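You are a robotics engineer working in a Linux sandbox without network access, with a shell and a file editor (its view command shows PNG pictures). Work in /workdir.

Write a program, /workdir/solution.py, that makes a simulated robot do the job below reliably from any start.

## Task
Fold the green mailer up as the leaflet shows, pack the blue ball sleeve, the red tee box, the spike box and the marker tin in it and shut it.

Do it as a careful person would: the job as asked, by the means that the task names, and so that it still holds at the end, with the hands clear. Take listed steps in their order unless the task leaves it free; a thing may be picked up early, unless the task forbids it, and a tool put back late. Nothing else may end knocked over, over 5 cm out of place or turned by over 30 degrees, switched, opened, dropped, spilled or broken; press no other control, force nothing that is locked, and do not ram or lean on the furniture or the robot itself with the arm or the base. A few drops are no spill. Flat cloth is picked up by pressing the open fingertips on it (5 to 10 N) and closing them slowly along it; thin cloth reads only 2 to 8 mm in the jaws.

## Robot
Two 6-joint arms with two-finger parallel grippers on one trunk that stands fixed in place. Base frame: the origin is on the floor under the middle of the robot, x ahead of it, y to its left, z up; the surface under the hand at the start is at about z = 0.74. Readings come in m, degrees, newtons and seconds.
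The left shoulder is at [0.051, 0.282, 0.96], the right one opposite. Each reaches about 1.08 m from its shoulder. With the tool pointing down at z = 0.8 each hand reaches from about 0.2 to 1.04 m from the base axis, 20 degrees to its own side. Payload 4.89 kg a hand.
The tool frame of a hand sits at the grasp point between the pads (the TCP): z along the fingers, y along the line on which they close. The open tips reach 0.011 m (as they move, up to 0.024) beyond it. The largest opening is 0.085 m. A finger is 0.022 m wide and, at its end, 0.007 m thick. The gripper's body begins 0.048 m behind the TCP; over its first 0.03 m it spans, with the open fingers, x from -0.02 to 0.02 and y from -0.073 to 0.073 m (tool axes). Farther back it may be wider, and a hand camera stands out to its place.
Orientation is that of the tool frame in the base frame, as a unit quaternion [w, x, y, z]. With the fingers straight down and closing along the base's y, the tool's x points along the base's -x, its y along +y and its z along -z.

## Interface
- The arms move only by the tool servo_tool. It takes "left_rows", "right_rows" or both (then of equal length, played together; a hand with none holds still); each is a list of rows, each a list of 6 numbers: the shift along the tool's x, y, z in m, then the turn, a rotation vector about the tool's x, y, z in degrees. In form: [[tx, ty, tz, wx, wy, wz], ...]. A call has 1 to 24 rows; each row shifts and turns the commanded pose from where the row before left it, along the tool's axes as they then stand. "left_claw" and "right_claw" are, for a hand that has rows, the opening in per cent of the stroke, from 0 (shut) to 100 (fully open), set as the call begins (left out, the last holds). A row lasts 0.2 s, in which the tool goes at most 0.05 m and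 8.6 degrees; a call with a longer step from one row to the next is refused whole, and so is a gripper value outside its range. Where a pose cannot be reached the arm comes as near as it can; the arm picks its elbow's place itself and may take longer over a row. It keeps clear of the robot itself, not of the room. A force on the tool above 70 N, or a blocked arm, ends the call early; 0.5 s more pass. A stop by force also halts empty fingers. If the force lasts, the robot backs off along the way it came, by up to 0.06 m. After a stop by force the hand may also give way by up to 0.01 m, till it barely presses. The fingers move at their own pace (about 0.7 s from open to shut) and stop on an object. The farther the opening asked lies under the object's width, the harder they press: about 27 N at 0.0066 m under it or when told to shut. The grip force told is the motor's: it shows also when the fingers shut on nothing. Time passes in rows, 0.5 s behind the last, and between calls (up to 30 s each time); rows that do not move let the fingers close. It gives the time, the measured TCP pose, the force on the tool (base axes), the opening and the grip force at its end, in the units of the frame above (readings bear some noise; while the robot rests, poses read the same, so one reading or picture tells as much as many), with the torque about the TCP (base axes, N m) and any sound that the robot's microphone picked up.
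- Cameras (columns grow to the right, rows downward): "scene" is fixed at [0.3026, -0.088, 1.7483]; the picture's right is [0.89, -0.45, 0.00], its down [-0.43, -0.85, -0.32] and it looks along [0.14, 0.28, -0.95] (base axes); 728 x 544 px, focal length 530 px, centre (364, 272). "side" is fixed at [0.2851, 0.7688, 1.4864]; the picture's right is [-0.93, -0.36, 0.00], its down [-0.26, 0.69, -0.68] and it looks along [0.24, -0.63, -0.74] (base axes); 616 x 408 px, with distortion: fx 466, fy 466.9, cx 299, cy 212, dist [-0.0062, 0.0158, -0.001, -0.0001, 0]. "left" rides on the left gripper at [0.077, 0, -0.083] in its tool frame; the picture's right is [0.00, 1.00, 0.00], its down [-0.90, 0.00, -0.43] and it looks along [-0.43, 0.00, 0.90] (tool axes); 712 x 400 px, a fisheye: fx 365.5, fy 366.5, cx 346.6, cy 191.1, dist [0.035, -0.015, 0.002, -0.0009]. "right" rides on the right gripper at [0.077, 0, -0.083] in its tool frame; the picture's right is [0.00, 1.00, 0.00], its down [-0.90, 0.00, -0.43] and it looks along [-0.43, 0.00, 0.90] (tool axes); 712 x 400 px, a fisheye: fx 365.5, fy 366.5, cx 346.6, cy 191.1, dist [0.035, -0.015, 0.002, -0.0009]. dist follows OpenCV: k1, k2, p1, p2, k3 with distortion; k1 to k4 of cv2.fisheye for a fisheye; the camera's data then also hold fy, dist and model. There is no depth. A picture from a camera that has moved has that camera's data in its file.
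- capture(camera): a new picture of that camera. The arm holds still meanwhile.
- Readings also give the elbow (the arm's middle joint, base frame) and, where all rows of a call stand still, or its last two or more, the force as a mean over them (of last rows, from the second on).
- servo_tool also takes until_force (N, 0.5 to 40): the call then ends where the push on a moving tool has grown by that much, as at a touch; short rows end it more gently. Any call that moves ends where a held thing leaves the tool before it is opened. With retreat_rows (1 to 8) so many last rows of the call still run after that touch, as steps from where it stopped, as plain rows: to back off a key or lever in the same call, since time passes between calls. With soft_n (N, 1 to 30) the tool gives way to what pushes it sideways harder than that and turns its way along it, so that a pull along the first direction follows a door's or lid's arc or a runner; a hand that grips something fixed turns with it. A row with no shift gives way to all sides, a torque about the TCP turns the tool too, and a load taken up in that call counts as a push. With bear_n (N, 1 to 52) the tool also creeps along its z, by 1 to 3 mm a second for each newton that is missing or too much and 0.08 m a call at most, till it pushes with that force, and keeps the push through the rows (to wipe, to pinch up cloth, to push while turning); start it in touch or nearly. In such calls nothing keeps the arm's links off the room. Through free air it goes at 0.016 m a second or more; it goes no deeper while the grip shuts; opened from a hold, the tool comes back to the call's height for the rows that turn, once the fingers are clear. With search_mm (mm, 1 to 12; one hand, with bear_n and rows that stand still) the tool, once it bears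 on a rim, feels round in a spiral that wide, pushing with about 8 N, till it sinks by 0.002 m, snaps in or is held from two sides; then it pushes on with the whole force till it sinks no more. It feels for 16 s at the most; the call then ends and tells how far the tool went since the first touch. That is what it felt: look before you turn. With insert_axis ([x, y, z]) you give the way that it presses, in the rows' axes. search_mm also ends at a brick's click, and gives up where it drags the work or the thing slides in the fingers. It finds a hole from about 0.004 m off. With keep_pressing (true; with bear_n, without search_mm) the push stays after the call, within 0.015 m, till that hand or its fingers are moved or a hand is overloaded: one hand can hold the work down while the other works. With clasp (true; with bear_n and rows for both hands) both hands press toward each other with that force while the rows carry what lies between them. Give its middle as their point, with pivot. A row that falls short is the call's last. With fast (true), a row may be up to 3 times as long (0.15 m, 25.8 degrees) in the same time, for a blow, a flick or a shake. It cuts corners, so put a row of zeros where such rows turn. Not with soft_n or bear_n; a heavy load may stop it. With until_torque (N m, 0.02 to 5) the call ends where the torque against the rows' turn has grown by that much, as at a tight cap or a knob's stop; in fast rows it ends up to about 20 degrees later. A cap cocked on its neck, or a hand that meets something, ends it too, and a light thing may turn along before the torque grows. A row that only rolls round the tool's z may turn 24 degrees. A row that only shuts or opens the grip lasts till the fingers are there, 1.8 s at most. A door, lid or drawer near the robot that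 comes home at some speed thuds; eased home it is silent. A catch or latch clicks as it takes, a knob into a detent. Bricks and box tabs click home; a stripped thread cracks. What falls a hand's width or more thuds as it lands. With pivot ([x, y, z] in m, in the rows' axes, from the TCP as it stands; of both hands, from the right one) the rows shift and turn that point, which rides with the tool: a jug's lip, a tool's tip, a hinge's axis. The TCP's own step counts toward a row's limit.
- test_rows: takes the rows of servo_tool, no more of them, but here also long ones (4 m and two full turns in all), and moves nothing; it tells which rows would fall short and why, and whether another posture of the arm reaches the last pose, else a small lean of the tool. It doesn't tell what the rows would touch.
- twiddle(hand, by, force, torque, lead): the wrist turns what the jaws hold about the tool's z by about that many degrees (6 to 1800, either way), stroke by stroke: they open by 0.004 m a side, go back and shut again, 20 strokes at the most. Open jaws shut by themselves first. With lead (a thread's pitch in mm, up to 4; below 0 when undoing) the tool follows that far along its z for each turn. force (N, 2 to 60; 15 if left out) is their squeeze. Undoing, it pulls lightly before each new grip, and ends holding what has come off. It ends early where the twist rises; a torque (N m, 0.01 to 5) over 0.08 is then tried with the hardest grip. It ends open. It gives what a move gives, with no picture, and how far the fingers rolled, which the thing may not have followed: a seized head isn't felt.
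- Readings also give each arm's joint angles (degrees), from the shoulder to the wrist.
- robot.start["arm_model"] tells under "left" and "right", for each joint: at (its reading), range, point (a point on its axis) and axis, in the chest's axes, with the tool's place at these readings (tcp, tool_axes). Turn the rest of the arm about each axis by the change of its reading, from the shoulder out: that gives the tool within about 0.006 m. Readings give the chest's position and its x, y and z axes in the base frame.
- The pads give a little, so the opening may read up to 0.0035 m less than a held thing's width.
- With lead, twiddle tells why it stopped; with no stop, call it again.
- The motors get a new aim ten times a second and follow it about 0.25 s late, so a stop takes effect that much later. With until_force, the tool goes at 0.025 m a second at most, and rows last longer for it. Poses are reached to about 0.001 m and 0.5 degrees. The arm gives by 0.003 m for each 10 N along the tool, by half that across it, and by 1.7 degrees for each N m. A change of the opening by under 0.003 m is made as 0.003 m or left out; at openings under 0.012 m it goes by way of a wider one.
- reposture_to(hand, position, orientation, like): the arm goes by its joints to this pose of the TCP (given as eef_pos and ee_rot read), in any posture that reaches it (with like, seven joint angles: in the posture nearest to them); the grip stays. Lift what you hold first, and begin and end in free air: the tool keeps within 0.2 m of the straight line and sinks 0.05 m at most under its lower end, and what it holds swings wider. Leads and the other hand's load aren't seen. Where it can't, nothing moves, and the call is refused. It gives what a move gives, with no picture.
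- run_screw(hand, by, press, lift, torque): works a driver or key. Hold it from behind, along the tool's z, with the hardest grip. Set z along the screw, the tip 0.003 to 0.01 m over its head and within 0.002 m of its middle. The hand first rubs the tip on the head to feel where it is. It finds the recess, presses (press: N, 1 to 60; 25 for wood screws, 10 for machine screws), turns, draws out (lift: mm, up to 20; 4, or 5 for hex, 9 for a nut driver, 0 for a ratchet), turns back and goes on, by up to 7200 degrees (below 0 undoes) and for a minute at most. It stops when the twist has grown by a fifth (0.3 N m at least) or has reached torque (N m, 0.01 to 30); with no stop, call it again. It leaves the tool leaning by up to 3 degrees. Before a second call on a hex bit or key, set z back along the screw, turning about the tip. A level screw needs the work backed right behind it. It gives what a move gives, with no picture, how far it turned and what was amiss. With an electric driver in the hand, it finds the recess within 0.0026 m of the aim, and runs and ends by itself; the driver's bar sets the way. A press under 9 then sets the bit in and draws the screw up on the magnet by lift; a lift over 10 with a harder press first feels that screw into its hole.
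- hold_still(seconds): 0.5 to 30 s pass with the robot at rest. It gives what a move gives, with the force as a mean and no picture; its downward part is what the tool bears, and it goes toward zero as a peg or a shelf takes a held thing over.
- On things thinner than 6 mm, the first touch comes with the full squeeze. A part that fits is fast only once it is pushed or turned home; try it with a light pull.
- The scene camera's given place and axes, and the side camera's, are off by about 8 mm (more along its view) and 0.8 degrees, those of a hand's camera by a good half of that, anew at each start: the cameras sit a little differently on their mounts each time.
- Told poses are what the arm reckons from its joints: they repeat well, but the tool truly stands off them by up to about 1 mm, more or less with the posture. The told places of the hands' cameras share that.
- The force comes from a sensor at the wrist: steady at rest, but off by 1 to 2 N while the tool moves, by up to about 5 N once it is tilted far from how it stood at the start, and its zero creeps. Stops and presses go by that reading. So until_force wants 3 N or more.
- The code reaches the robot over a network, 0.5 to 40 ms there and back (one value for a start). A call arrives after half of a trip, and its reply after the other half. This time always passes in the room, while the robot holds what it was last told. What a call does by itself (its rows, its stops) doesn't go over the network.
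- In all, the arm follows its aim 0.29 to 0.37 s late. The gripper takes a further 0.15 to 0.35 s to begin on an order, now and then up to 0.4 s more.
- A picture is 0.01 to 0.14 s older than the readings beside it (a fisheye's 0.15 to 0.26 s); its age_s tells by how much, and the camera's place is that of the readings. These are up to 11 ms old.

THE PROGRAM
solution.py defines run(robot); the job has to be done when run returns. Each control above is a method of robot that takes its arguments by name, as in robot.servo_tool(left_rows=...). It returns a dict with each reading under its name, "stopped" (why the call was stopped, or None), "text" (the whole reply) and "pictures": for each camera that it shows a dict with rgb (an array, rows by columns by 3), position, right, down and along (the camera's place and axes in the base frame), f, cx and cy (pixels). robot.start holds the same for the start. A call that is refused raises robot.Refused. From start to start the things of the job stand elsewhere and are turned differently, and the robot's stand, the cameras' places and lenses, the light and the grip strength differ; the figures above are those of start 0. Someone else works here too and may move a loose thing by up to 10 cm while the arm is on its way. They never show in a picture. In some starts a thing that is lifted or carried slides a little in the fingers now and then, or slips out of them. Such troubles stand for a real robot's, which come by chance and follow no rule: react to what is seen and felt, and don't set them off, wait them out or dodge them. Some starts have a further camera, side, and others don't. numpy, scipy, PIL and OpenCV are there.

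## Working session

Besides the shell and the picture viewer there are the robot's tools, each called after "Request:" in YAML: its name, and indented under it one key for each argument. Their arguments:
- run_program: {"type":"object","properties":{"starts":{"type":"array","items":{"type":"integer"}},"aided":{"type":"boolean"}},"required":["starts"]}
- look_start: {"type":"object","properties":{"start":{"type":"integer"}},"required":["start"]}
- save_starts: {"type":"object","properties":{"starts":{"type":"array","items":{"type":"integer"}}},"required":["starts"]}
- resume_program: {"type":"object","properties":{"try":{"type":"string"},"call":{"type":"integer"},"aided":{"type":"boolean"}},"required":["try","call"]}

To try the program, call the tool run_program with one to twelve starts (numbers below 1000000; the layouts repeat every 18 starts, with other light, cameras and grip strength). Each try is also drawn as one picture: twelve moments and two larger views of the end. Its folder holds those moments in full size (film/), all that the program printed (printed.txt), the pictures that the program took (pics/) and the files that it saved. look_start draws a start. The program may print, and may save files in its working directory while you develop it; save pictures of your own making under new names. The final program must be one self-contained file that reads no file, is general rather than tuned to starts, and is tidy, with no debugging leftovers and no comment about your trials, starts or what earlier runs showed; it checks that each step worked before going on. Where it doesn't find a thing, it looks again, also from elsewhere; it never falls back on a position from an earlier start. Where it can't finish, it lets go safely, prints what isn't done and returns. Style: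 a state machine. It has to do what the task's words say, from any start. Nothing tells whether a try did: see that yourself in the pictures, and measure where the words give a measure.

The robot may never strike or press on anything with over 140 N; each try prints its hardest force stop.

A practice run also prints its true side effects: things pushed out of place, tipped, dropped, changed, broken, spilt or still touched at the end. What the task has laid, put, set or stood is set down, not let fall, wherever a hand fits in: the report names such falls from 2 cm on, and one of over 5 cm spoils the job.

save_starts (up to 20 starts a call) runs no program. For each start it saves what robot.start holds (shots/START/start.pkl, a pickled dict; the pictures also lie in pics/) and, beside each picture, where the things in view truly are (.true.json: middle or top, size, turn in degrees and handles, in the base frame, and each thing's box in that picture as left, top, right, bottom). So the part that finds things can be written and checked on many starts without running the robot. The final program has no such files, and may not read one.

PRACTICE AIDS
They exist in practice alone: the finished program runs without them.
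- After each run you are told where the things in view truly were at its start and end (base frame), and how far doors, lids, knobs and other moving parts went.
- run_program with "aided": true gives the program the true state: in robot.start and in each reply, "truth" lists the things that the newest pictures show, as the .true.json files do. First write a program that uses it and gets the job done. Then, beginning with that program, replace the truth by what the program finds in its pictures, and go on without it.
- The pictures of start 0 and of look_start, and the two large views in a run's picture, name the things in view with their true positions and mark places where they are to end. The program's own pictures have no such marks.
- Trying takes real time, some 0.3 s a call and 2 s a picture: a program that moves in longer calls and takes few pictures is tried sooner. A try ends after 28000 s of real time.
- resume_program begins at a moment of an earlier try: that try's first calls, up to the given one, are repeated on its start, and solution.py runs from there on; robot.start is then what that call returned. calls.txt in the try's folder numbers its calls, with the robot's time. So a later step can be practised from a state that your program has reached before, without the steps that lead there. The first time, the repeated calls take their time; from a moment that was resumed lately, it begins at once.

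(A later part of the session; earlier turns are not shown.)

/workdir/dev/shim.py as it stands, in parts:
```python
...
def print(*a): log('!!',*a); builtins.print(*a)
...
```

```bash
cd /workdir; md5sum solution.py dev/final_087.py runs/087_start268/solution.py; python3 - <<'E'
import numpy as np,cv2,glob
# true end places, copied from the report: mailer x y yaw; sleeve, tees, spikes, tin
D={268:((423,171,-93),(454,167,766),(408,207,780),(402,217,756),(400,145,753)),
252:((479,338,-86),(510,341,766),(460,375,780),(455,381,756),(460,312,753)),
253:((453,229,-106),(482,219,766),(449,265,780),(450,275,756),(427,208,753)),
255:((478,295,-97),(508,290,766),(468,330,780),(463,342,756),(455,271,753)),
257:((455,225,-104),(485,217,766),(448,262,780),(446,274,756),(429,206,753)),
264:((409,125,-102),(439,120,766),(401,163,780),(398,175,756),(385,106,753)),
266:((499,317,-94),(530,315,766),(487,353,780),(483,362,756),(476,291,753)),
261:((673,53,-93),(704,48,766),(660,89,780),(658,99,756),(650,29,753)),
256:((423,131,-124),(448,112,766),(432,165,780),(433,178,756),(390,121,753)),
259:((544,225,-107),(573,215,766),(539,264,780),(537,275,756),(518,207,753)),
263:((498,272,-100),(528,267,766),(490,309,780),(487,319,756),(474,250,753)),
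267:((456,246,-104),(487,239,766),(450,285,780),(448,294,756),(428,227,753))}
for s,((x,y,a),*P) in D.items():
    c,n=np.cos(np.radians(a)),np.sin(np.radians(a))
    print(s,[(round((p[0]-x)*c+(p[1]-y)*n),round(-(p[0]-x)*n+(p[1]-y)*c),p[2]-740) for p in P])
T=[]
for s in D:
    f=sorted(glob.glob(f'runs/087_start{s}/pics/*_left.png'))[-1]
    im=cv2.resize(cv2.imread(f)[:,100:612],None,fx=.72,fy=.72); cv2.putText(im,str(s),(6,24),0,.8,(0,0,255),2); T.append(im)
cv2.imwrite('dev/o.png',np.vstack([np.hstack(T[i:i+4]) for i in (0,4,8)]))
E
```

```text
0a9aca8929ddbe5b1d7256be9ab24343  solution.py
0a9aca8929ddbe5b1d7256be9ab24343  dev/final_087.py
0a9aca8929ddbe5b1d7256be9ab24343  runs/087_start268/solution.py
268 [(2, 31, 26), (-35, -17, 40), (-45, -23, 16), (27, -22, 13)]
252 [(-1, 31, 26), (-38, -16, 40), (-45, -21, 16), (25, -21, 13)]
253 [(2, 31, 26), (-34, -14, 40), (-43, -16, 16), (27, -19, 13)]
255 [(1, 30, 26), (-34, -14, 40), (-45, -21, 16), (27, -20, 13)]
257 [(1, 31, 26), (-34, -16, 40), (-45, -21, 16), (25, -21, 13)]
264 [(-1, 30, 26), (-36, -16, 40), (-47, -21, 16), (24, -20, 13)]
266 [(0, 31, 26), (-35, -14, 40), (-44, -19, 16), (28, -21, 13)]
261 [(3, 31, 26), (-35, -15, 40), (-45, -17, 16), (25, -22, 13)]
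256 [(2, 31, 26), (-33, -12, 40), (-45, -18, 16), (27, -22, 13)]
259 [(1, 31, 26), (-36, -16, 40), (-46, -21, 16), (25, -20, 13)]
263 [(0, 30, 26), (-35, -14, 40), (-44, -19, 16), (26, -20, 13)]
267 [(-1, 32, 26), (-36, -15, 40), (-45, -19, 16), (25, -23, 13)]
```

View /workdir/dev/o.png

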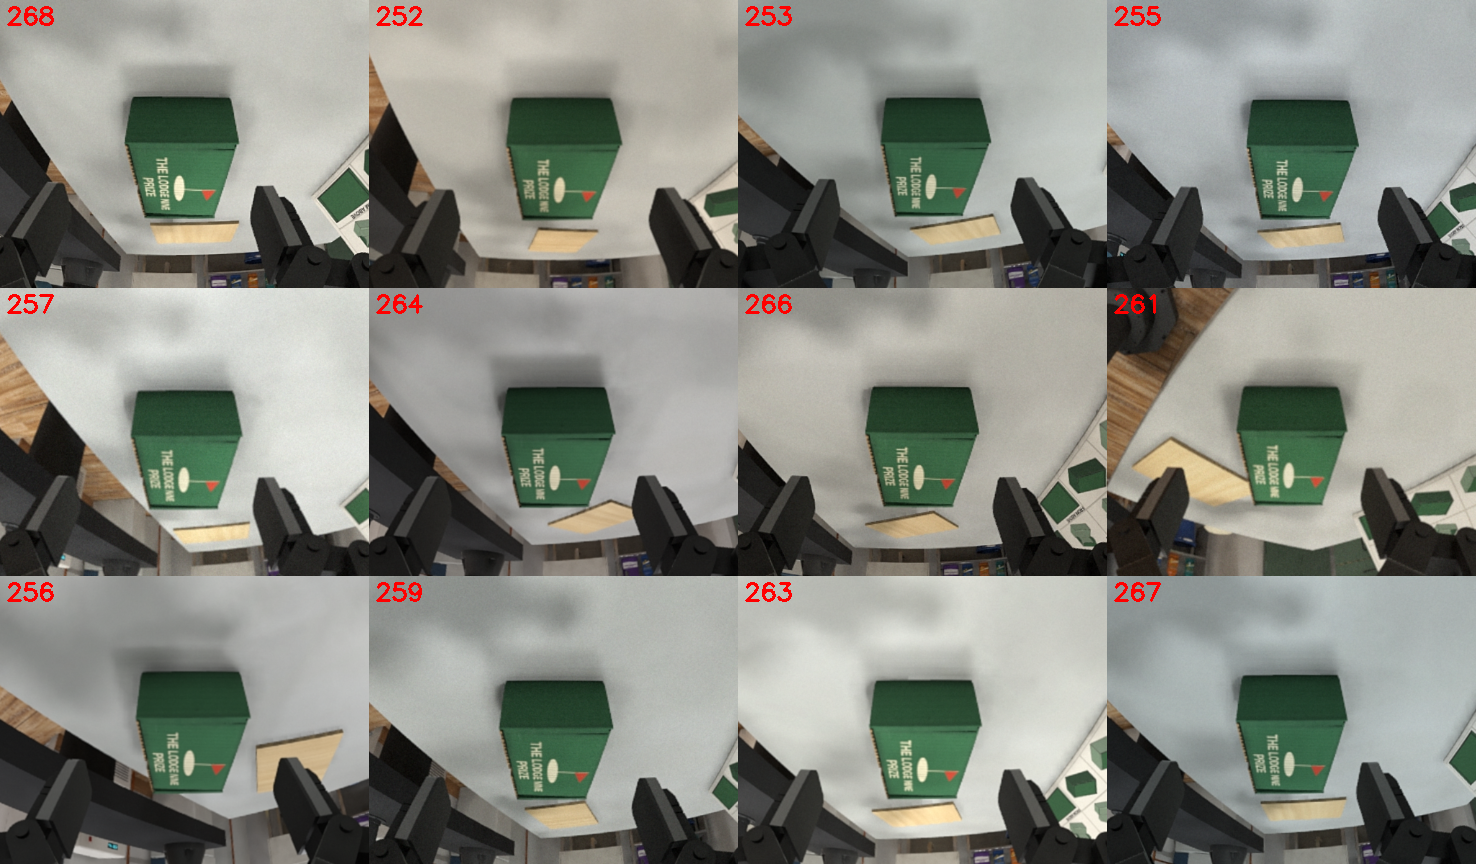

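View /workdir/runs/087_start261/film.png

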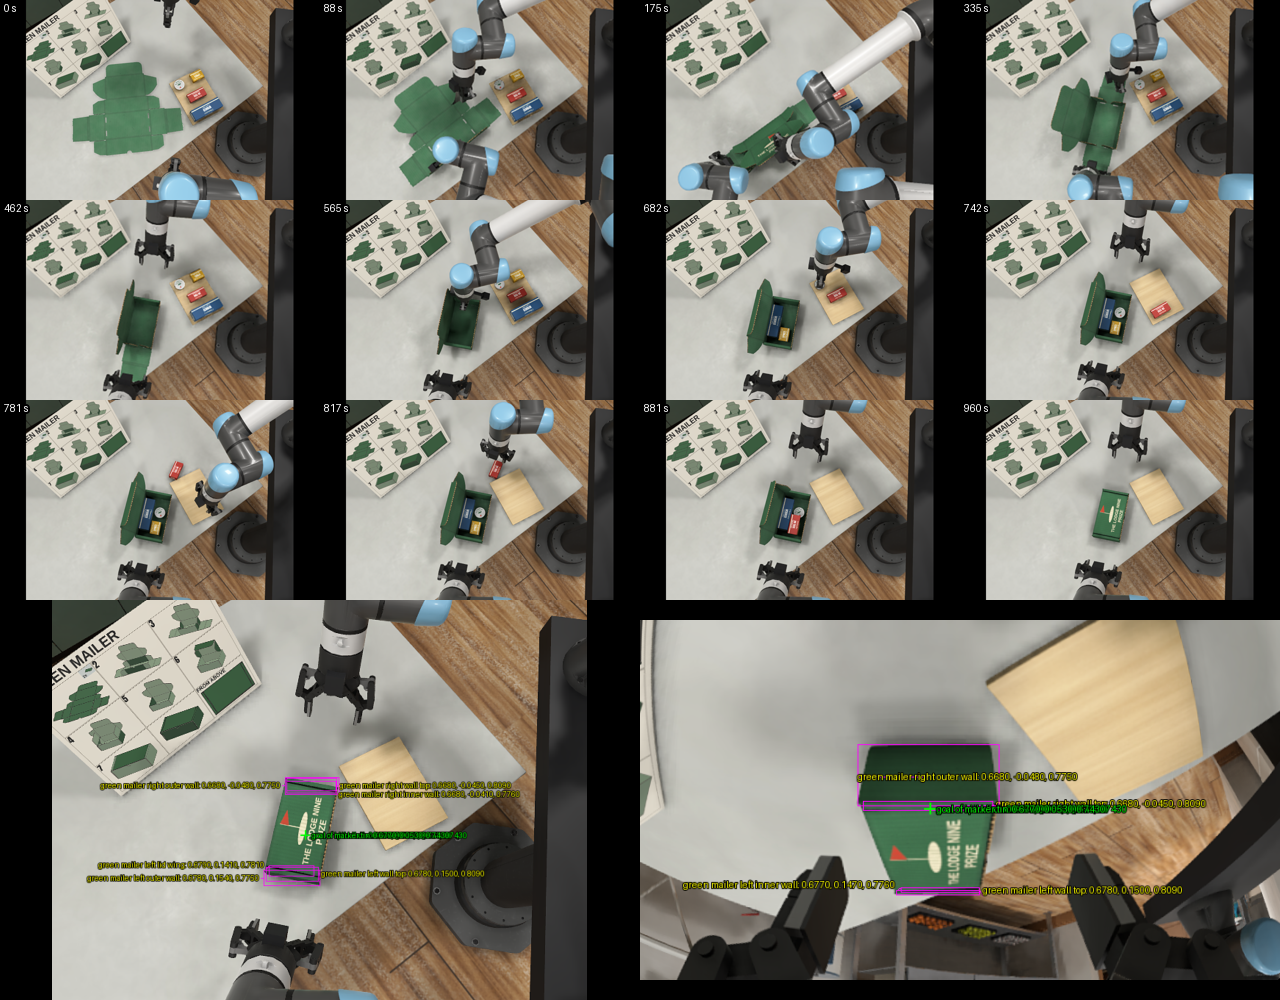

